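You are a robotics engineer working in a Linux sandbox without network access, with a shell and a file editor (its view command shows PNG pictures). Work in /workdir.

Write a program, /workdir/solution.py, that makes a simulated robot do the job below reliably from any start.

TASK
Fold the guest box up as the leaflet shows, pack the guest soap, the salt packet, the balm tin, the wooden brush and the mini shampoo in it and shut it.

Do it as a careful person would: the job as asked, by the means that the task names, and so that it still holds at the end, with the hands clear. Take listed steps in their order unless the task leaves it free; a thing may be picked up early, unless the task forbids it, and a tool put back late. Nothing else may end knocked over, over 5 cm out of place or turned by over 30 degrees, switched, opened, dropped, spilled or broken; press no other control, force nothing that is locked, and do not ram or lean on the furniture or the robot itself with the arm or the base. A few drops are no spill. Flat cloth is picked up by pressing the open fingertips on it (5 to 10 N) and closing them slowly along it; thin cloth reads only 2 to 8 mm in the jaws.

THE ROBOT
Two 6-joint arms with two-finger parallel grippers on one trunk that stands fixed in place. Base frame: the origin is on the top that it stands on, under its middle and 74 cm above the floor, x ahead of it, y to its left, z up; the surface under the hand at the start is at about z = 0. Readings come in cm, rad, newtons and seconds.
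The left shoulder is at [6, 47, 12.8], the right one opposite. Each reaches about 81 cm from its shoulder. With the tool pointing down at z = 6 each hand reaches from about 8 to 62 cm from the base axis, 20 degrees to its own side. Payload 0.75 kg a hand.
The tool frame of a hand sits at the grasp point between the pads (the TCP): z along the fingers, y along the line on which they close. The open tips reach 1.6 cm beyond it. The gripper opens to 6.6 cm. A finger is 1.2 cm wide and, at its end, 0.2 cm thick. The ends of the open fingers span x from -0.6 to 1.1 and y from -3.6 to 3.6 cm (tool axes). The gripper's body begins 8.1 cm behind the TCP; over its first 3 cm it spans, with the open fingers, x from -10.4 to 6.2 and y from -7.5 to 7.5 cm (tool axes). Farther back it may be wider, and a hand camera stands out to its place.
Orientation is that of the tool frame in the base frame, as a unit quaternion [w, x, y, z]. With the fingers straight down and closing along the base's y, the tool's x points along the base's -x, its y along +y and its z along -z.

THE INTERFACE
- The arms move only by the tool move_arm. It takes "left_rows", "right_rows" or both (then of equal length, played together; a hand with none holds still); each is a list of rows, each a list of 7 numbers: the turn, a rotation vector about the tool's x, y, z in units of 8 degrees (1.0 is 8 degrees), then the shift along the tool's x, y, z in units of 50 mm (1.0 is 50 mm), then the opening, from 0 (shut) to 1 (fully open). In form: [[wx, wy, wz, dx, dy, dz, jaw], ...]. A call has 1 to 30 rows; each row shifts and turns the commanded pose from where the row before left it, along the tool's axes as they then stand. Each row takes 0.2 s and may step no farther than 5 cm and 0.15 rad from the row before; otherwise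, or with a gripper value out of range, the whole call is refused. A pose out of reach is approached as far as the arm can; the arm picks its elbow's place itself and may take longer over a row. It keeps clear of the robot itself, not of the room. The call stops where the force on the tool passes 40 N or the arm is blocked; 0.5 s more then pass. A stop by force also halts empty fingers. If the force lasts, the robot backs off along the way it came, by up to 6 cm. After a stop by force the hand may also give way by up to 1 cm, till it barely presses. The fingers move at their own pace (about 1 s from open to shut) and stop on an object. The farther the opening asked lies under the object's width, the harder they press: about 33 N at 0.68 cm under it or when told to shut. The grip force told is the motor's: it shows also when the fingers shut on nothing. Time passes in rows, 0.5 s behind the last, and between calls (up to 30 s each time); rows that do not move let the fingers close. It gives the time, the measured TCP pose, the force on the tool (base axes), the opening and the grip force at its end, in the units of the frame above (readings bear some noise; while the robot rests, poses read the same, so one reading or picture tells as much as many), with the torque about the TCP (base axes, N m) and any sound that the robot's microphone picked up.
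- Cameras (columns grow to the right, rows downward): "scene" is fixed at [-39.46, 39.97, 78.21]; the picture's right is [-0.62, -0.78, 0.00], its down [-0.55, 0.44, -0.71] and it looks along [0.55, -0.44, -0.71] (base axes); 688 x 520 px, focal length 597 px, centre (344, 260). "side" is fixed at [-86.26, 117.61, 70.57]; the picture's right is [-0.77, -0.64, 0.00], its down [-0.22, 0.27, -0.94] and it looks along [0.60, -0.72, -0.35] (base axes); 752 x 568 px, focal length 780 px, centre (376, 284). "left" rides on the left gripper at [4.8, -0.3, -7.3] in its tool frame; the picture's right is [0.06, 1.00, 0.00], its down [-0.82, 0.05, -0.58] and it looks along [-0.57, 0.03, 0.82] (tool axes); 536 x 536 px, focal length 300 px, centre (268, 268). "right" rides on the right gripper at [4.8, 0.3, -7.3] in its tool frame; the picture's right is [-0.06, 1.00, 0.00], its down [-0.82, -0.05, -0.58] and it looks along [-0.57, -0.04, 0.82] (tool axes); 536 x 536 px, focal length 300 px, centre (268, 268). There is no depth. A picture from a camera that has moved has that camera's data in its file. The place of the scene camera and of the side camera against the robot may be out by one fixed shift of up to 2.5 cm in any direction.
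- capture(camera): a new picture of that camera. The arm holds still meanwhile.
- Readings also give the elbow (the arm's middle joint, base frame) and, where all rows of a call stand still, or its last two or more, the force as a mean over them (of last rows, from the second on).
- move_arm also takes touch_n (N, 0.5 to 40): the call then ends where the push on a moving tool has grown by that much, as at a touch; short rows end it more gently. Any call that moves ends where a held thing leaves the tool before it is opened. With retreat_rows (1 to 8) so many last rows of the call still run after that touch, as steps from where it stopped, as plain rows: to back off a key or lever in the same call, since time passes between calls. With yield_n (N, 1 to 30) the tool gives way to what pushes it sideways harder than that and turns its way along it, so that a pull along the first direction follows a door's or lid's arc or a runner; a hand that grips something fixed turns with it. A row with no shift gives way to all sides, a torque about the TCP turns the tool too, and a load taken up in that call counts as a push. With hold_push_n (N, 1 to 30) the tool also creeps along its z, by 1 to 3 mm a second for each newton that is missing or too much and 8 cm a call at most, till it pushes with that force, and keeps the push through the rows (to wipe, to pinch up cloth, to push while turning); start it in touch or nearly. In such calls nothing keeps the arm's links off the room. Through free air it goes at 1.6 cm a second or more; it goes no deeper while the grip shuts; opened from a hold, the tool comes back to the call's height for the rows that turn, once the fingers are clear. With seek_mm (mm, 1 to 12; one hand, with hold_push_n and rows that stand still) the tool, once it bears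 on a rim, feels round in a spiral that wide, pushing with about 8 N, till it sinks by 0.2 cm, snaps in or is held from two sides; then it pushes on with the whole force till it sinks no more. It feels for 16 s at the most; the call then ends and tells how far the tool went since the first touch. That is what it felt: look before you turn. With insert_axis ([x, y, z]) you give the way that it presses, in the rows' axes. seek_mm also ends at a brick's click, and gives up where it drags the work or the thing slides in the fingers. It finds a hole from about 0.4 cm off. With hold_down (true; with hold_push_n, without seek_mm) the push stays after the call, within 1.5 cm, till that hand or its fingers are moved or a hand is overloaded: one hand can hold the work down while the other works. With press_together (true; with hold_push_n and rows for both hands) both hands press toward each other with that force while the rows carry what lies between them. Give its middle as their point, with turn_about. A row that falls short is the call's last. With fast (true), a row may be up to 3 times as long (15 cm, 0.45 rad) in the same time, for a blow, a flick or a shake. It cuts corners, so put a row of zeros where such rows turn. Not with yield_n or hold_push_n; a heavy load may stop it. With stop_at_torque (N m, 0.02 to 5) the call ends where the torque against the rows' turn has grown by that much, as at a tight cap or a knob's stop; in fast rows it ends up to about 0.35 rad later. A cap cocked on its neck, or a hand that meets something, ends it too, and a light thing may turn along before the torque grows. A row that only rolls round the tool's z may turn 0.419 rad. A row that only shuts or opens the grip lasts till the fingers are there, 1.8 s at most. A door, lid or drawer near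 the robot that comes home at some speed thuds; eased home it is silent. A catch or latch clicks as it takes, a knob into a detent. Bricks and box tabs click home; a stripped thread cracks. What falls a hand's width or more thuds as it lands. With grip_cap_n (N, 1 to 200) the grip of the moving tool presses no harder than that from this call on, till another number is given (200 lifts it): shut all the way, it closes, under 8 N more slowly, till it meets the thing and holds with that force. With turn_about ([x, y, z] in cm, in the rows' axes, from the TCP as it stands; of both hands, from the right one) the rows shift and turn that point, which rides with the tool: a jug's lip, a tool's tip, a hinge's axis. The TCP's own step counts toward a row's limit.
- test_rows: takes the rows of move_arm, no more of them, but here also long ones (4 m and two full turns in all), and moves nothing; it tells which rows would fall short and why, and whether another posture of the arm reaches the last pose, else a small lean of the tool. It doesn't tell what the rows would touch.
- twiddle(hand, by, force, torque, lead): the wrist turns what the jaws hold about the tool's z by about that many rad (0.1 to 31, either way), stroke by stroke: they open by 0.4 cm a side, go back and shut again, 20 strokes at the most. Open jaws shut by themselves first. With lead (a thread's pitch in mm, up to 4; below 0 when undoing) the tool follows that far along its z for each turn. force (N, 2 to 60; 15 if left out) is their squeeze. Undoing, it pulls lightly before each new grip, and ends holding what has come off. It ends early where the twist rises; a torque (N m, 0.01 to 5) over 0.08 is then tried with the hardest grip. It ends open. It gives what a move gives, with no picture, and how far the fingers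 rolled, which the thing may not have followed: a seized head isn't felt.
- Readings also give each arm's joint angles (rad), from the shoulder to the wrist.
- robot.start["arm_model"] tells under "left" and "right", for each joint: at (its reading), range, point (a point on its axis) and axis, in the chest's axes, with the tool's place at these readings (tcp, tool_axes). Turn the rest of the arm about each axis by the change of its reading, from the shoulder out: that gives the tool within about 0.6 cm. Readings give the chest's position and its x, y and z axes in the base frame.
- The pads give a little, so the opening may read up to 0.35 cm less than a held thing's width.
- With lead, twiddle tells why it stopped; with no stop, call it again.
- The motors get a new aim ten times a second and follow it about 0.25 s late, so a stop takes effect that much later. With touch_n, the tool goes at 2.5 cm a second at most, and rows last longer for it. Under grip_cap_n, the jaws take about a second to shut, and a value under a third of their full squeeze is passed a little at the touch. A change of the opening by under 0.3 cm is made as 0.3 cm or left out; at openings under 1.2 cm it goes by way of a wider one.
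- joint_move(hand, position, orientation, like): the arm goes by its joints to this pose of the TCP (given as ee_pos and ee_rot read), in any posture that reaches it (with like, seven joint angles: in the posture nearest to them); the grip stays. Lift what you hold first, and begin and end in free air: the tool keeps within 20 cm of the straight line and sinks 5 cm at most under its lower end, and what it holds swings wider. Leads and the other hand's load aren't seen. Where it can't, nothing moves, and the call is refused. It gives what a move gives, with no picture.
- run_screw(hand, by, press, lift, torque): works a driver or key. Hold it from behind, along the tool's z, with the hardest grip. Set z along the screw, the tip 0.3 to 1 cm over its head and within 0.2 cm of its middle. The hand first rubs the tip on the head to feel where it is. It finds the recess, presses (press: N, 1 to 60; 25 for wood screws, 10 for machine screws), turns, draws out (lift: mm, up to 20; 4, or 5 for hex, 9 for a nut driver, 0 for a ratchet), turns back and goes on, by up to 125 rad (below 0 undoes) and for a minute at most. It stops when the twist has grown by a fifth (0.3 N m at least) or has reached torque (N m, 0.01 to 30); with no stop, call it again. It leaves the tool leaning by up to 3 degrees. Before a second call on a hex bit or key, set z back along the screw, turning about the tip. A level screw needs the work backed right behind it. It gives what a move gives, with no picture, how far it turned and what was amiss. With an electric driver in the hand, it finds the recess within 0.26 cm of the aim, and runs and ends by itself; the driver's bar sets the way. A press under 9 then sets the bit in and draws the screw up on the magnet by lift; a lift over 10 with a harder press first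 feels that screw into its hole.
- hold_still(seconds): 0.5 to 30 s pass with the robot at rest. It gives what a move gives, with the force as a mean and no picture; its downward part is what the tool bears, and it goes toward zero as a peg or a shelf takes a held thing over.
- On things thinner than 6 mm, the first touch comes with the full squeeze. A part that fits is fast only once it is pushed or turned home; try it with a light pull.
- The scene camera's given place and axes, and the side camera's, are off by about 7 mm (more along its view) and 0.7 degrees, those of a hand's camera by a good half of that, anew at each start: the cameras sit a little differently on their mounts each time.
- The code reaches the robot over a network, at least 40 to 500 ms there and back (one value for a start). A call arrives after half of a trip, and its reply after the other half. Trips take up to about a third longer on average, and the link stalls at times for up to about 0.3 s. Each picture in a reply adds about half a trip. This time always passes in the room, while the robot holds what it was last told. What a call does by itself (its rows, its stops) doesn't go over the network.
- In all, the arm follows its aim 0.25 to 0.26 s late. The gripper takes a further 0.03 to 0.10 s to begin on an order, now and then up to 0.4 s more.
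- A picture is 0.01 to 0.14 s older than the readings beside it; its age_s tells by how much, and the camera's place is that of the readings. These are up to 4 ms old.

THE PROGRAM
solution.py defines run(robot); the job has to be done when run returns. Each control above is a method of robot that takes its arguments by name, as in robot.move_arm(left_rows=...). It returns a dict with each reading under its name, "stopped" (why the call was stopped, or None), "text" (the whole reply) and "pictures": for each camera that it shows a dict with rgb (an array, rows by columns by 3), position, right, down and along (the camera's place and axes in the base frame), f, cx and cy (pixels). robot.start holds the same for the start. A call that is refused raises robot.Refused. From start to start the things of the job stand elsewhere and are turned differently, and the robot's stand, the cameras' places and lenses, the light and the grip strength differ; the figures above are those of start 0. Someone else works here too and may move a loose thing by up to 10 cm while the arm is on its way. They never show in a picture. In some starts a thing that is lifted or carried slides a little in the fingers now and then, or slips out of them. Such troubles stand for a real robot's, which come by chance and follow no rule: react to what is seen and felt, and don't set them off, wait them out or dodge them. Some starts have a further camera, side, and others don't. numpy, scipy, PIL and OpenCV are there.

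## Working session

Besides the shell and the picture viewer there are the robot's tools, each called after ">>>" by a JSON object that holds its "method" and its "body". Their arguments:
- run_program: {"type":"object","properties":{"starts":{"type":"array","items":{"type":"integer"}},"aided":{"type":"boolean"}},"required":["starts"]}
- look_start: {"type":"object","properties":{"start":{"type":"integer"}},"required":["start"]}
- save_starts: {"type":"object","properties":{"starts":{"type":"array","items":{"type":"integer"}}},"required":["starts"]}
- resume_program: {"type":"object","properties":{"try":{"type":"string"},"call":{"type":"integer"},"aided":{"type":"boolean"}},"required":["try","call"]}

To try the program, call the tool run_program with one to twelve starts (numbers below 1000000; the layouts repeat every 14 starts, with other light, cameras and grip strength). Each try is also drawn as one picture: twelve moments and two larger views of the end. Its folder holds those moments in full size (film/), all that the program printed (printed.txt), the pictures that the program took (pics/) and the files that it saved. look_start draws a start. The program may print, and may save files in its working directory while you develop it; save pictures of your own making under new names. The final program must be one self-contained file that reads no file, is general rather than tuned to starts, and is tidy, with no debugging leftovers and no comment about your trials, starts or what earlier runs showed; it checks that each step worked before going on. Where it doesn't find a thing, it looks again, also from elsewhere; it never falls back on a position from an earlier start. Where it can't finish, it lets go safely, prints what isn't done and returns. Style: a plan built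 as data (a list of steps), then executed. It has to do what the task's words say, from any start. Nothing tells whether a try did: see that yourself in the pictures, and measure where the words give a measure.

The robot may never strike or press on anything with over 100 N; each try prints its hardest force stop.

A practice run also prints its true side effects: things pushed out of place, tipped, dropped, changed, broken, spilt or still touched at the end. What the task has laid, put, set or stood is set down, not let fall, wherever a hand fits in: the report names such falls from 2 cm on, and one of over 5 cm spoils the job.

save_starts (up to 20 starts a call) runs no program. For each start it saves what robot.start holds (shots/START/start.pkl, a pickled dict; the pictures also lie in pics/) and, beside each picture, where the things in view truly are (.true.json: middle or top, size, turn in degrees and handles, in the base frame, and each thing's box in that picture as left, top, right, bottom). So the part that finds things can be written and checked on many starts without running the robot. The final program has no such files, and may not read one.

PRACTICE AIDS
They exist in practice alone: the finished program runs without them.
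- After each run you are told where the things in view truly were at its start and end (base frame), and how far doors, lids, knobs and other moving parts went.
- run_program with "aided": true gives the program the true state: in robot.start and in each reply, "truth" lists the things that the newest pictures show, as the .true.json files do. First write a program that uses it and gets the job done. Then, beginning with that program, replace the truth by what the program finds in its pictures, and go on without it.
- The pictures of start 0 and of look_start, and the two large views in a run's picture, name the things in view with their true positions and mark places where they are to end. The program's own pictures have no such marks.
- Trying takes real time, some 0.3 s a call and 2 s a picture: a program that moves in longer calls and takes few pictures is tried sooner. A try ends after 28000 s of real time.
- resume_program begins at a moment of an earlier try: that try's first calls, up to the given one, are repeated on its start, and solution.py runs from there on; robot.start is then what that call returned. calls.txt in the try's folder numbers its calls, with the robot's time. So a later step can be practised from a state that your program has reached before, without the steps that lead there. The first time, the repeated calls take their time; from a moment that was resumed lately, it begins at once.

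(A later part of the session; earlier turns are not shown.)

View /workdir/tmp/m.png

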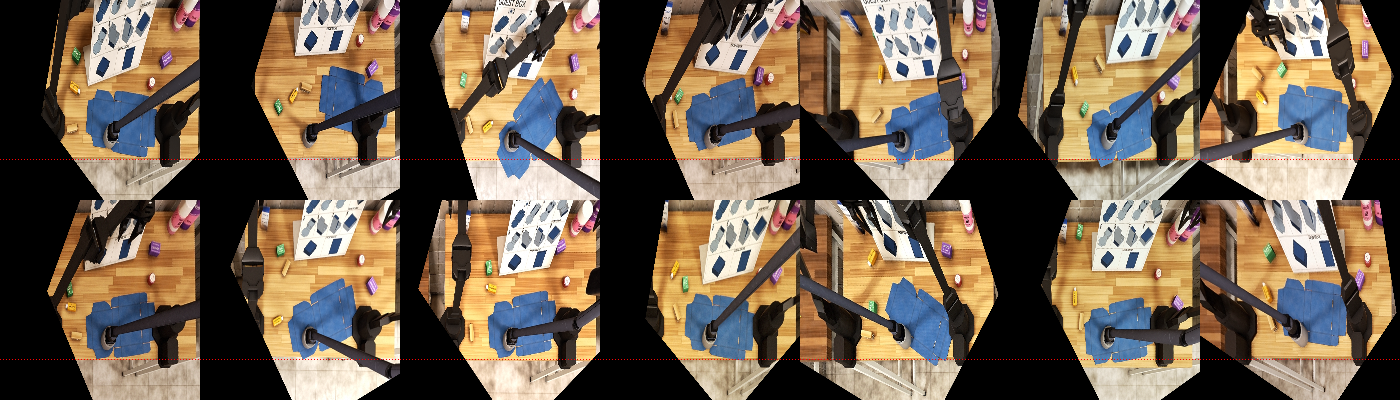

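```bash
cd /workdir && wc -l src/*.py dev/* && cat src/f_steps.py
```

```text
   162 src/a_kin.py
   243 src/b_motion.py
    79 src/c_model.py
   247 src/d_vision.py
    96 src/d_vision2.py
    87 src/e_job.py
   392 src/f_steps.py
   117 src/f_steps2.py
    49 src/f_steps3.py
    65 src/g_plan.py
     2 dev/boxposes.npy
    37 dev/closing.py
    37 dev/closing_ok.py
   115 dev/dbg.py
     7 dev/ed.py
     3 dev/env.py
    45 dev/errmodel.py
    37 dev/errmodel2.py
    26 dev/fitdead.py
    11 dev/fitkp.py
    26 dev/geo.py
    27 dev/layouts.py
     3 dev/lg
    38 dev/lib0.py
   115 dev/lib1.py
    11 dev/mk
     2 dev/mk.sh
    16 dev/mont.py
    25 dev/off.py
    12 dev/over.py
    14 dev/plot.py
    15 dev/rect.py
    18 dev/refine_outline.py
    79 dev/vis0.py
  2258 total
# ---------------------------------------------------------------- getting ready

# Camera places and headings of the picture's top for the calibration.
SURVEY = {"right": [((14, -22, 24), -10), ((18, -14, 23), -130), ((12, -6, 25), 110), ((20, -25, 24), 150),
                    ((15, -2, 24), 50), ((4, -26, 24), 170), ((-4, -20, 23), 20), ((2, -16, 23), -100)],
          "left": [((14, 16, 25), 5), ((18, 8, 24), 130), ((13, 0, 25), -110), ((17, -8, 23), 180),
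                   ((15, -6, 24), -40), ((6, 22, 25), -150)]}


def note_leaflet(job, *views):
    first = View("scene", job.arms.robot.start["pictures"]["scene"])
    first.camera = job.scene_camera or first.camera
    job.arms.obstacles["leaflet"] = leaflet_shape(find_leaflet([first, *views]))


def clear_view(job):
    note_leaflet(job)
    for hand in HANDS:
        job.arms.anchor(hand)
        job.park(hand)
    job.box = find_blank(job.picture("scene"))


def calibrate(job, viewpoints):
    """Learn the arms' errors and the scene camera's pose from pictures of the flat blank."""
    seen = []
    for hand, stations in viewpoints.items():
        for place, top in stations:
            target = job.box.pose @ (Y * np.clip(0.7 * (job.box.pose.inverse() @ place)[1], -4, 22))
            if job.arms.free(hand, looking(hand, place, target, turn(Z, top) @ X)):
                view = job.view_from(hand, place, target, [top])
                seen.append((view, match_blank(view, job.box)))
        job.park(hand)
        if sum(view.name == hand and match is not None for view, match in seen) < 2:
            raise Failure(f"the {hand} camera does not see the blank")
    job.surveys.append((job.box.place, [pair for pair in seen if pair[1]]))
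    places, models = fit_calibration(job.surveys, {hand: job.arms[hand].model for hand in HANDS})
    for hand, model in models.items():
        job.arms[hand].model = model
    scene = job.picture("scene")
    job.box, match = Box(places[-1]), match_blank(scene, job.box)
    if match is None:
        raise Failure("the scene camera does not see the blank")
    job.scene_camera = scene.camera = fit_camera(scene, job.box, match)
    note_leaflet(job, scene)


def touch_down(job, hand, pose):
    """Lower the hand by steps till it is held up. Gives how far above the pose that is."""
    arm = job.arms[hand]
    job.move(hand, pose.shifted(1.5 * Z), pose.shifted(0.7 * Z), WAIT)
    free = arm.force[2]
    for height in np.arange(0.3, -1, -0.2):
        job.move(hand, pose.shifted(height * Z), WAIT)
        if arm.force[2] > free + 5 or (arm.pose.p - arm.goal.p)[2] > 0.3:
            return (arm.pose.p - pose.p)[2]
    raise Failure(f"the {hand} hand does not feel the table")


def press(job, hand, point, R, force, jaw=0.0):
    """Press the card on the table with the fingertips."""
    touch = Pose(point + Z * (0.23 + 0.5 * abs(R[2, 0]) + 0.2 * abs(R[2, 1])), R)
    job.fly(hand, touch.shifted(9 * Z), jaw)
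    job.move(hand, touch.shifted(Z * touch_down(job, hand, touch)), Load(-force / 2 * Z), Load(-force * Z))


def lift_off(job, hand):
    job.move(hand, Load(-4 * Z), UNLOAD, job.arms[hand].goal.shifted(9 * Z))


OVERHANG = vec(-8.6, -21, 0)            # a crease here has its panel out over the table's rear edge


def rear_wall(box):
    return min(("left wall", "right wall"), key=lambda name: box.crease(name).p[0])


def drag_blank(job):
    """Slide the flat blank under a fingertip till a side wall overhangs the table."""
    for _ in range(5):
        shift = (OVERHANG - job.box.crease(rear_wall(job.box)).p) * (1, 1, 0)
        if np.linalg.norm(shift) < 0.9:
            return
        press(job, "right", job.box.pose @ (5 * Y) + 2 * unit(shift), axes(-Z, -X), 11)
        end = job.arms["right"].goal.shifted(1.1 * shift)
        job.move("right", (end, Load(11 * (0.35 * unit(shift) - Z))), pace=1.0)
        lift_off(job, "right")
        job.park("right")
        job.box = find_blank(job.picture("scene"))
    raise Failure("the blank does not slide")


# ---------------------------------------------------------------- folding

def leaning(tilt, side):
    """Tool axes in a crease's frame: closing across the crease, leaning outward by tilt."""
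    return axes((-sin(tilt), 0, -cos(tilt)), Y * side)


def on_panel(radius, angle, off=0.0):
    """A point in a crease's frame, on a panel folded to this angle; off is toward its outer face."""
    return vec(radius * cos(angle) + off * sin(angle), 0, radius * sin(angle) - off * cos(angle))


class Crease:
    """Fingertip poses at a crease, with the hand's camera on one side."""

    def __init__(self, frame, side):
        self.frame, self.side = frame, side

    def middle(self, point, tilt):
        return self.frame @ Pose(point, leaning(tilt, self.side))

    def inner(self, point, tilt, gap):
        """The pose that has the inner fingertip at a point."""
        return self.middle(point + vec(cos(tilt), 0, -sin(tilt)) * gap / 2, tilt)

    def outer(self, point, tilt, gap):
        return self.inner(point, tilt, -gap)

    def pinch(self, radius, angle, most=90):
        return self.middle(on_panel(radius, angle), min(most, 90 - angle))


def crease_at(job, name, shift=(0, 0), tilts=(25, 0, -25, -52)):
    frame = job.box.crease(name, shift)
    return Crease(frame, job.better_side("right", lambda side: [Crease(frame, side).pinch(3.5, 90 - t) for t in tilts]))


def measure(job, name, expected, shift=(0, 0), inward=2):
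    spot = (job.box.pose.inverse() @ job.box.crease(name, shift).p)[:2]
    job.assume({name: expected})
    job.look(spot - inward * unit(spot))
    return job.box.angles[name]


def fold_overhanging(job, name, upto, shift=(0, 0)):
    """Fold a flat panel that overhangs the table, forking it with one finger under its edge."""
    width, bite, tilt = PANELS[name].width, 1.9, 45
    crease = crease_at(job, name, shift, (tilt, 20, 0, 90 - upto))

    def fork(angle, play=0.0):
        gap = (bite * sin(45 - angle) + CARD) / cos(45 - angle)
        return crease.outer(on_panel(width, angle, CARD / 2) - on_panel(bite, 45), tilt, gap), gap + play

    first, gap = fork(0, 2.0)
    job.doubt[name] = 0, 110
    job.fly("right", crease.middle((width, 0, 9), 10), gap)
    job.move("right", crease.middle((width, 0, 2), 30), first, fork(0, 1.0), *map(fork, range(0, 46, 9)), 0.0, WAIT, WAIT)
    job.expect_card("right")
    bend(job, crease, width - bite, 45, upto)
    measure(job, name, rest_angle(upto), shift)


def rest_angle(upto):
    """Where a crease comes to rest after it has been held at an angle for some seconds."""
    return 0.62 * upto - 4


def bend(job, crease, radius, start, upto):
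    """Turn a pinched panel on to an angle, hold it there while the crease takes its set, and let it go."""
    def tip(angle):
        return crease.outer(on_panel(radius, angle, CARD / 2), -50, 0.8), 0.8

    steepest, end = min(upto, 142), rest_angle(upto) + 10
    push = [(*tip((steepest + upto) / 2), Load(-9 * Z)), tip(upto)] if upto > steepest else []
    job.move("right", *(crease.pinch(radius, angle) for angle in np.linspace(start, steepest, 16)[1:]), *push)
    job.arms.rest(6)
    job.move("right", (*tip(steepest), UNLOAD) if push else WAIT,
             *(crease.pinch(radius, angle) for angle in np.linspace(steepest - 5, end, 9)),
             3.5, WAIT, WAIT, crease.pinch(radius + 2.5, end - 5), crease.pinch(radius + 2.5, end - 5).shifted(5 * Z))


def tow(job, name, grip, *places):
    """Slide the box through some places by a wall. grip is the point where it is taken, in its crease's frame."""
    places = [job.box.place, *places]
    places[0] = places[0] + Z * 360 * np.round((places[1][2] - places[0][2]) / 360)
    boxes = [Box(place, job.box.angles) for a, b in zip(places, places[1:]) for place in np.linspace(a, b, 12)]

    def grips(side):
        return [Crease(box.crease(name), side).middle(grip, 90 - box.angles[name]) for box in boxes]

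    way = grips(job.better_side("right", grips))
    job.fly("right", way[0] @ Pose(-6 * Z), 4.0)
    job.move("right", way[0], 0.0, WAIT, WAIT, WAIT)
    job.expect_card("right")
    job.move("right", *way, WAIT, 4.0, WAIT, WAIT, way[-1] @ Pose(-6 * Z), pace=1.5)
    job.box = boxes[-1]
    job.look()


def tow_to(job, name, grip, goal, via=()):
    """Tow the box till it lies at the goal, aiming past it by what it lagged."""
    aim = vec(*goal)
    for attempt in range(4):
        miss = vec(*(goal - job.box.place)[:2], wrap(goal[2] - job.box.place[2]))
        if np.linalg.norm(miss / (1, 1, 4)) < 0.8 + 0.2 * attempt:
            return
        if np.linalg.norm(miss / (1, 1, 4)) < 2:
            aim = goal + 0.4 * miss
        tow(job, name, grip, *(place for place in via if (place[2] - job.box.place[2]) * (goal[2] - place[2]) > 0), aim)
    raise Failure("the box does not follow the hand")


AT_EDGE, FOR_EARS, FOR_FRONT = vec(1, -20.5, 5), vec(4.5, -20.5, 6), vec(14.7, -16.8, 13)
FOR_WING, FOR_PACKING, FOR_LID = vec(13, -23, 90), vec(12.5, -15, 90), vec(14.7, -18.7, 90)


def tow_by_side(job, goal):
    name = max(("right wall", "left wall"), key=lambda name: job.box.angles[name] > 45)
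    job.box = Box((*job.box.place[:2], wrap(job.box.place[2] - 90) + 90), job.box.angles)
    yaw = job.box.place[2]
    tow_to(job, name, on_panel(3.3, job.box.angles[name]), goal, [(5, -24.5, yaw - 1), (5, -24.5, 40)] if yaw > 60 else [])


def tow_by_front(job, goal):
    tow_to(job, "front", vec(-0.33, 0, 2.8), goal, [(13, -17, 30), (13, -17, 75)])


def fold_rear_walls(job):
    """Fold the side wall that overhangs. If it is the right one, turn the blank round for the left one."""
    job.look((job.box.pose.inverse() @ (OVERHANG + 3 * X))[:2])
    if rear_wall(job.box) == "right wall":
        start_fold(job, "right wall", 135)
    if job.box.angles["right wall"] > STARTED:
        tow_by_side(job, AT_EDGE)
    start_fold(job, "left wall", 135)


def prise(job, name, shift):
    """Start a flat panel's fold: one fingertip pins the card, the other lifts the panel by its edge."""
    arm, crease, width = job.arms["right"], crease_at(job, name, shift), PANELS[name].width
    frame, gap = crease.frame, width + 1.1

    def edge(reach, tilt, z):
        return crease.outer(vec(width + reach, 0, z), tilt, gap)

    job.doubt[name] = 0, 60
    job.fly("right", edge(0.7, 7, 9), gap)
    table = touch_down(job, "right", edge(0.7, 7, 0))
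    job.move("right", *(edge(reach, 7, table - 0.12) for reach in (0.4, 0.1, -0.2)), edge(-0.2, 2.4, table - 0.22), WAIT)
    gap = arm.gap
    pin = (frame.inverse() @ arm.pose).p - X * gap / 2 + Z * 0.12
    inner = arm.pose.R.T @ frame.R @ (-X * gap / 2)
    push = frame.R @ vec(-8, 0, -22)
    job.move("right", crease.inner(pin, 2.4, gap), Load(push, inner / 2), width - 0.8, WAIT, grip_cap_n=15)
    gap = arm.gap
    pin[0] = (frame.inverse() @ arm.pose).p[0] - gap / 2
    way = [crease.inner(pin - Z * 0.2 * sin(tilt), tilt, gap + tilt / 46 * 0.7) for tilt in range(-2, -47, -4)]
    job.move("right", (way[0], Load(push, inner)), *way[1:], *[WAIT] * 17)
    job.move("right", (way[-1].shifted(0.5 * Z), FULL_GAP, UNLOAD), way[-2].shifted(0.8 * Z), way[5].shifted(1.3 * Z),
             way[5].shifted(3 * Z), way[2].shifted(9 * Z), grip_cap_n=200)
    measure(job, name, 20, shift, inward=9)


STARTED = 21                            # from this angle on, a finger fits under a panel


def start_fold(job, name, upto=None, shift=(0, 0)):
    """Begin a fold: over the table's edge, up to an angle, or else by prising."""
    for aside in (0, 0, 1, -1, 2, -2):
        if job.box.angles[name] > STARTED:
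            return
        if upto:
            fold_overhanging(job, name, upto, shift)
        else:
            if job.box.place[0] < 0.5:
                tow_by_side(job, FOR_EARS)
            prise(job, name, (0, aside))
    raise Failure(f"the {name} does not come up")


def crease_to(job, name, upto, shift=(0, 0)):
    """Take a panel whose fold is started and bend it on."""
    crease, width, angle = crease_at(job, name, shift), PANELS[name].width, job.box.angles[name]
    radius = width - 1.4
    job.doubt[name] = 15, 125
    if angle > 58:
        job.fly("right", crease.pinch(radius, angle, 15).shifted(7 * Z), 3.0)
        job.move("right", crease.pinch(radius, angle, 15), 0.0, WAIT, WAIT)
    else:
        beside = vec(width * cos(angle) + 0.6, 0, max(0.1, radius * sin(angle) - 0.8))
        job.fly("right", crease.outer(beside + 8 * Z, 25, 3.6), 3.6)
        job.move("right", crease.outer(beside + 2 * Z, 25, 3.6), crease.outer(beside, 25, 3.6),
                 *((crease.outer(on_panel(radius, a, CARD), 25, gap), gap) for a, gap in np.linspace((angle, 3.6), (65, 0.7), 6)),
                 0.0, WAIT, WAIT, pace=1.5)
    job.expect_card("right")
    bend(job, crease, radius, max(angle, 68), upto)
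    measure(job, name, rest_angle(upto), shift)


def roll_ear(job, name, upto):
    """Pinch an ear and turn it inward about its upright crease."""
    sx, sy = np.sign(PANELS[name].crease.p[:2])
    hinge = job.box.pose.inverse() @ job.box.frame(PANELS[name].parent) @ vec(sx * 12.99, sy * 8.83, CARD / 2)
    start = job.box.angles[name]
    job.doubt[name] = -12, 120

    def pinch(angle):
        return job.box.pose @ hinged(hinge, Z, sx * sy * angle) @ Pose(hinge + 3.87 * sy * Y, axes(-Z, Y * sy))

    first = Pose(pinch(start).p, pinch(max(start, 8)).R)
    out = job.box.pose.R @ X * sx * (start < 8)
    job.fly("right", first.shifted(out + 6 * Z), 4.0)
    job.move("right", first.shifted(out), 2.0, WAIT, (first.shifted(0.6 * out), 1.3), first.shifted(0.3 * out),
             (first, 0.0), WAIT, WAIT)
    job.expect_card("right")
    job.move("right", *map(pinch, np.arange(upto, start + 8, -6)[::-1]))
    job.arms.rest(6)
    job.move("right", *map(pinch, np.linspace(upto - 6, 96, 10)), 2.4, WAIT, WAIT, pinch(92).shifted(6 * Z))
    measure(job, name, 88)


def square_up(job, how, name, least, upto, *more):
    """Bend a panel ever farther till it rests at an angle or beyond."""
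    for attempt in range(5):
        missing = least - attempt * (attempt > 1) - job.box.angles[name]
        if missing < 0:
            return
        upto = min(166, upto + (1.5 * missing + 1) * (attempt > 0))
        how(job, name, upto, *more)
    raise Failure(f"the {name} springs back")


def hold_flap(job):
    press(job, "left", job.box.pose @ vec(4, 34, 0), axes(-Z, Y - X), 20)


def let_go(job):
    lift_off(job, "left")
    job.park("left")


def hold_base(job):
    job.park("right")
    press(job, "left", job.box.pose @ vec(0.5, 4, 0), axes(-Z * cos(38) - Y * sin(38), Y), 24)


def raise_front(job):
    """Push the inner wall's edge up with a fingertip, take it, and pull the front wall up by it."""
    crease, reach = Crease(job.box.crease("front", (1.5, 0)), -1), 11.1

    def tip(x, z, tilt=10):
        return crease.outer(vec(x, 0, z), tilt, 4.0)

    def pinch(front, bent, tilt=27, radius=3.4):
        point = on_panel(WALL, front) + on_panel(0.67, front + bent / 2) + on_panel(radius, front + bent)
        return crease.middle(point, min(tilt, 90 - front - bent))

    job.fly("right", tip(reach + 0.8, 9), 4.0)
    table = touch_down(job, "right", tip(reach + 0.8, 0)) - 0.1
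    job.move("right", tip(reach + 0.4, table), tip(reach - 0.1, table), Load(crease.frame.R @ (-11 * X)), WAIT)
    job.move("right", tip(reach - 0.2, 1.0), tip(reach - 0.7, 2.1), tip(reach - 1.5, 2.4, 15))
    job.move("right", (tip(8.6, 2.6, 22), UNLOAD), tip(7.6, 3.0, 27))
    job.move("right", (pinch(10, 46), 2.0), WAIT, (pinch(18, 40), 0.0), WAIT, WAIT)
    job.expect_card("right")
    job.move("right", *(pinch(front, 32 - (front - 30) / 6) for front in range(30, 81, 5)))
    job.arms.rest(4)
    job.move("right", *(pinch(front, 22) for front in range(75, 54, -5)), 3.0, WAIT, WAIT, pinch(55, 22, radius=7))


def roll_over(job):
    """Push the inner wall over the ears and down, then squeeze it against the front wall."""
    crease = Crease(job.box.crease("front", (0.7, 0)), -1)

    def tip(x, z, tilt=25, gap=2.6):
        return crease.inner(vec(x, 0, z), tilt, gap), gap

    job.move("right", 2.6, tip(7.5, 12), tip(7.5, 6))
    job.move("right", tip(4, 6.5), tip(1, 7.1), tip(-0.6, 7.1), tip(-1.3, 6.8), pace=1.5)
    job.move("right", tip(-1.8, 6.2), tip(-2.1, 5.5, 25, 2.9), tip(-2.3, 4.8, 25, 3.2), tip(-2.5, 4.1, 20, 3.2),
             tip(-2.7, 3.2, 10, 3.2), tip(-2.8, 2.2, 0, 3.2), tip(-2.9, 0.9, 0, 3.2), WAIT, pace=1.0)
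    job.move("right", tip(-2.3, 1.1, 0, 2.5), WAIT, tip(-1.8, 1.2, 0, 2.0), WAIT, tip(-1.3, 1.3, 0, 1.4), WAIT,
             tip(-0.33, 1.3, 0, 0.0), WAIT, WAIT, WAIT)
    job.move("right", tip(-0.33, 0.8, 0, 0.0), WAIT, WAIT)
    job.move("right", 5.0, WAIT, WAIT, WAIT, crease.middle((-0.33, 0, 9), 0))


def lock_front(job):
    """Press on the front wall's top till its tabs click into the base."""
    top = job.box.pose @ Pose((0, -8.7, 5.75), axes(-Z, Y))
    job.fly("right", top.shifted(3 * Z), 3.0)
    job.move("right", top.shifted(0.6 * Z), top.shifted(-0.2 * Z), WAIT, Load(-10 * Z), WAIT, Load(-20 * Z), WAIT, Load(-28 * Z), WAIT)
    job.arms.rest(4)
    job.move("right", UNLOAD, top.shifted(8 * Z))
    job.assume(dict.fromkeys(("front", "rim", "inner", "left wall", "right wall", "left front ear", "right front ear"), 90))
    job.doubt["front"] = 40, 95
    if measure(job, "front", 90) < 84:
        raise Failure("the front wall does not stay up")
    job.assume({"front": 90})
```

```bash
cd /workdir && cat src/c_model.py src/e_job.py src/g_plan.py
```

```text
# ---------------------------------------------------------------- the box

CARD = 0.3
WALL = 5.31                             # from the base's creases to the top of the walls


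class Panel:
    """A panel of the flat blank. Its first and last corner lie on the crease that joins it to its parent."""

    def __init__(self, parent, corners, cut):
        self.parent, self.cut = parent, cut     # cut: the corners at which a cut edge begins
        self.corners = np.c_[corners, np.full(len(corners), CARD / 2)]
        middle = (self.corners[0] + self.corners[-1]) / 2
        across = unit(np.cross(self.corners[-1] - self.corners[0], Z))
        outward = across * np.sign((self.corners.mean(0) - middle) @ across)
        self.crease = Pose(middle, turn(Z, heading(outward)))
        self.width = ((self.corners - middle) @ outward).max()


def blank_panels():
    def strip(parent, near, far, cut=(0, 2)):
        return Panel(parent, [near, far, far * vec(-1, 1), near * vec(-1, 1)], cut)

    panels = {"base": strip(None, (9.64, -9.15), (9.64, 9.15), ()),
              "front": strip("base", (9.64, -9.15), (9.64, -14.46)),
              "rim": strip("front", (9.37, -14.46), (9.37, -15.13)),
              "inner": strip("rim", (9.37, -15.13), (9.08, -20.25), (0, 1, 2)),
              "back": strip("base", (9.64, 9.15), (9.64, 14.48)),
              "lid": strip("back", (9.2, 14.48), (9.2, 31.77), ()),
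              "flap": strip("lid", (8.68, 31.77), (7.53, 36.2), (0, 1, 2))}
    for side, mirror in (("right ", vec(1, 1)), ("left ", vec(-1, 1))):
        wall = [(9.64, -8.83), (14.95, -8.83), (14.95, 8.83), (9.64, 8.83)] * mirror
        ear = [(14.76, 8.83), (14.76, 12.8), (13.73, 14.83), (9.9, 14.83), (9.9, 8.83)] * mirror
        wing = [(9.2, 14.99), (10.42, 15.36), (11.81, 16.71), (12.86, 18.32), (13.68, 19.97), (13.68, 29.22),
                (9.2, 31.03)] * mirror
        panels[side + "wall"] = Panel("base", wall, (1,))
        panels[side + "back ear"] = Panel(side + "wall", ear, (0, 1))
        panels[side + "front ear"] = Panel(side + "wall", ear * (1, -1), (0, 1))
        panels[side + "wing"] = Panel("lid", wing, range(6))
    return panels


PANELS = blank_panels()


class Box:
    """The state of the box: the base's place (x, y, yaw) and the angle of each crease."""

    def __init__(self, place, angles=None):
        self.place = vec(*place)
        self.pose = on_table(*place)
        self.angles = dict.fromkeys(PANELS, 0.0) | (angles or {})
        self.frames = {None: self.pose}

    def frame(self, name):
        """The transform that takes a panel from the flat blank to where it is now."""
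        if name not in self.frames:
            panel, angle = PANELS[name], self.angles[name]
            parent = self.frame(panel.parent)
            self.frames[name] = parent @ hinged(panel.crease.p, -panel.crease.R[:, 1], angle) if angle else parent
        return self.frames[name]

    def crease(self, name, shift=(0, 0)):
        """A frame on a panel's crease, shifted from its middle: x points out over the unfolded panel, z up."""
        return self.frame(PANELS[name].parent) @ PANELS[name].crease.shifted((*shift, 0))

    def patches(self, eye):
        """The polygons to be seen from a point, with their colour: 1 for printed faces, 0 for cut edges."""
        faces, edges = [], []
        for name, panel in PANELS.items():
            corners, normal = self.frame(name) @ panel.corners, self.frame(name).R[:, 2]
            skin = normal * np.copysign(CARD / 2, (eye - corners[0]) @ normal)
            faces.append((corners + skin, 1))
            if normal[2] < 0.8:
                both = np.vstack([corners + skin, corners[::-1] - skin])
                edges += [(both[[k, k + 1, -k - 2, -k - 1]], 0) for k in panel.cut if min(corners[k:k + 2, 2]) > 2]
        return faces + edges


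# ---------------------------------------------------------------- the robot and what it knows

PARKED = {"left": vec(-0.9, -0.55, 1.55, 0, 1.9, 0), "right": vec(0.9, -0.55, 1.55, 0, 1.9, 0)}


class Job:
    def __init__(self, robot):
        self.arms = Arms(robot)
        self.box = None
        self.doubt = {}                 # the creases that have been worked since the last look, with their ranges
        self.scene_camera = None
        self.surveys = []               # the pictures for the calibration
        self.overview = {}              # TopViews of the table, by the spot looked at

    def picture(self, name):
        view = View(name, self.arms.robot.capture(camera=name)["pictures"][name], self.arms.arm.get(name))
        if name == "scene" and self.scene_camera:
            view.camera = self.scene_camera
        return view

    def move(self, hand, *way, **options):
        if not self.arms.move({hand: way}, **options):
            raise Failure(f"the {hand} arm was stopped")

    def fly(self, hand, pose, jaw=WAIT):
        self.move(hand, jaw, *self.arms.route(hand, pose))

    def park(self, hand):
        if joint_travel(self.arms[hand].wanted, PARKED[hand]) > 0.2:
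            self.fly(hand, self.arms[hand].model.pose(PARKED[hand]))

    def expect_card(self, hand):
        if not 0.08 < self.arms[hand].gap < 1.4:
            raise Failure(f"the {hand} hand missed the card")

    def better_side(self, hand, poses):
        """The side (1 or -1) for the hand's camera on which poses(side) leave the arm the most room."""
        def room(side):
            postures = np.array([self.arms[hand].model.joints(pose) for pose in poses(side)])
            return min(10 * (postures - JOINT_LOW).min(), 10 * (JOINT_HIGH - postures).min(),
                       10 * (3 - abs(np.diff(postures, axis=0)).max()), *(self.arms.clearance(hand, q) for q in postures))

        return max((1, -1), key=room)

    def view_from(self, hand, place, target, tops=range(0, 360, 20)):
        """A picture of a target from a place, or from as near to that as there is room."""
        shifts = sorted(product(range(-16, 17, 4), range(-16, 17, 4), (0, 6)), key=np.linalg.norm)
        choices = ([looking(hand, vec(*shift) + place, target, turn(Z, top) @ X) for top in tops] for shift in shifts)
        self.move(hand, FULL_GAP, *self.arms.route(hand, self.arms.nearest(hand, choices)), WAIT, WAIT)
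        return self.picture(hand)

    def assume(self, angles):
        self.box = Box(self.box.place, self.box.angles | angles)

    def look(self, spot=(0, 0), spread=1.5):
        """Measure the box's place, and the angles that are in doubt, from over a spot in its frame."""
        target = self.box.pose @ (*spot, 0)
        views = [self.view_from("right", target + 26 * Z, target), self.picture("scene")]
        self.box, self.doubt = fit_box(views, self.box, self.doubt, spread), {}

    def withdraw(self, hand):
        """Set down or let go what the hand holds, and draw the hand back."""
        arm = self.arms[hand]
        arm.resume()
        self.arms.anchor(hand)
        if arm.gap > 1.8 and arm.squeeze > 5 and arm.jaw == 0:
            self.arms.move({hand: [arm.goal.shifted(Z * (0.7 - arm.goal.p[2]))]}, pace=0.3, touch_n=10)
            self.arms.anchor(hand)
        back = arm.goal @ Pose(-5 * Z)
        way = takewhile(arm.reaches, (back, back.shifted(5 * Z))) if arm.goal.p[2] < 14 else ()
        self.arms.move({hand: [min(FULL_GAP, arm.gap + 1.5), WAIT, WAIT, *way]}, grip_cap_n=200)
        self.arms.anchor(hand)

    def recover(self):
        """After a step has failed: free the hands, except one that holds the box down, and look anew."""
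        free = [hand for hand in HANDS if hand == "right" or self.arms[hand].load is UNLOAD]
        for hand in free:
            self.withdraw(hand)
        for hand in free:
            self.park(hand)
        if self.box is None or not (self.doubt or any(self.box.angles.values())):
            self.box = find_blank(self.picture("scene"))
        else:
            self.box = fit_box([self.picture("scene")], self.box, spread=4)
            self.look()


# ---------------------------------------------------------------- the plan

PLAN = [
    ("find the blank", clear_view),
    ("calibrate the right arm", calibrate, {"right": SURVEY["right"][:5]}),
    ("slide the blank to the table's edge", drag_blank),
    ("calibrate both arms", calibrate, {"right": SURVEY["right"][5:], "left": SURVEY["left"]}),
    ("fold up the left wall", fold_rear_walls),
    ("tow the blank back onto the table", tow_by_side, FOR_EARS),
    ("prise up the right wall", start_fold, "right wall"),
    ("stand the right wall up", square_up, crease_to, "right wall", 85.5, 157),
    ("stand the left wall up", square_up, crease_to, "left wall", 85.5, 157),
    ("hold the blank down", hold_flap),
    ("fold the right back ear in", square_up, roll_ear, "right back ear", 87, 156),
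    ("fold the left back ear in", square_up, roll_ear, "left back ear", 87, 156),
    ("fold the left front ear in", square_up, roll_ear, "left front ear", 84, 150),
    ("fold the right front ear in", square_up, roll_ear, "right front ear", 84, 150),
    ("let go of the blank", let_go),
    ("tow the box out", tow_by_side, FOR_FRONT),
    ("hold the base down", hold_base),
    ("raise the front wall", raise_front),
    ("roll the inner wall over", roll_over),
    ("let go of the base", let_go),
    ("lock the front wall", lock_front),
    ("turn the lid out over the table's edge", tow_by_front, FOR_WING),
    ("fold the right wing", start_fold, "right wing", 120, (0, 5)),
    ("stand the right wing up", square_up, crease_to, "right wing", 88, 159, (0, -2)),
    ("tow the box to the left", tow_by_front, FOR_PACKING),
    ("fold the left wing", start_fold, "left wing", 120, (0, 5)),
    ("stand the left wing up", square_up, crease_to, "left wing", 88, 159, (0, -2)),
    ("fold the flap", start_fold, "flap", 135, (-4, 0)),
    ("pack the guest soap", pack, SOAP, (-4.0, -3.1)),
    ("pack the salt packet", pack, SALT, (4.0, -3.8)),
    ("pack the balm tin", pack, TIN, (-5.5, 2.6)),
    ("pack the wooden brush", pack, BRUSH, (1.1, 5.8)),
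    ("pack the mini shampoo", pack, SHAMPOO, (2.8, 1.3)),
    ("tow the box to the middle", tow_by_front, FOR_LID),
    ("shut the lid", shut_lid),
]
ATTEMPTS = 4


def perform(job, step):
    """Do a step; if it fails, recover and try it again. Returns whether it got done."""
    name, action, *arguments = step
    for attempt in range(ATTEMPTS):
        try:
            if attempt:
                job.recover()
            action(job, *arguments)
            return True
        except (Failure, job.arms.robot.Refused) as problem:
            print(f"{name}: {problem}")
    return False


def run(robot):
    job = Job(robot)
    for index, step in enumerate(PLAN):
        if not perform(job, step):
            print("Not done:", "; ".join(name for name, *_ in PLAN[index:]))
            for hand in HANDS:
                with suppress(Failure, robot.Refused):
                    job.withdraw(hand)
            return
```

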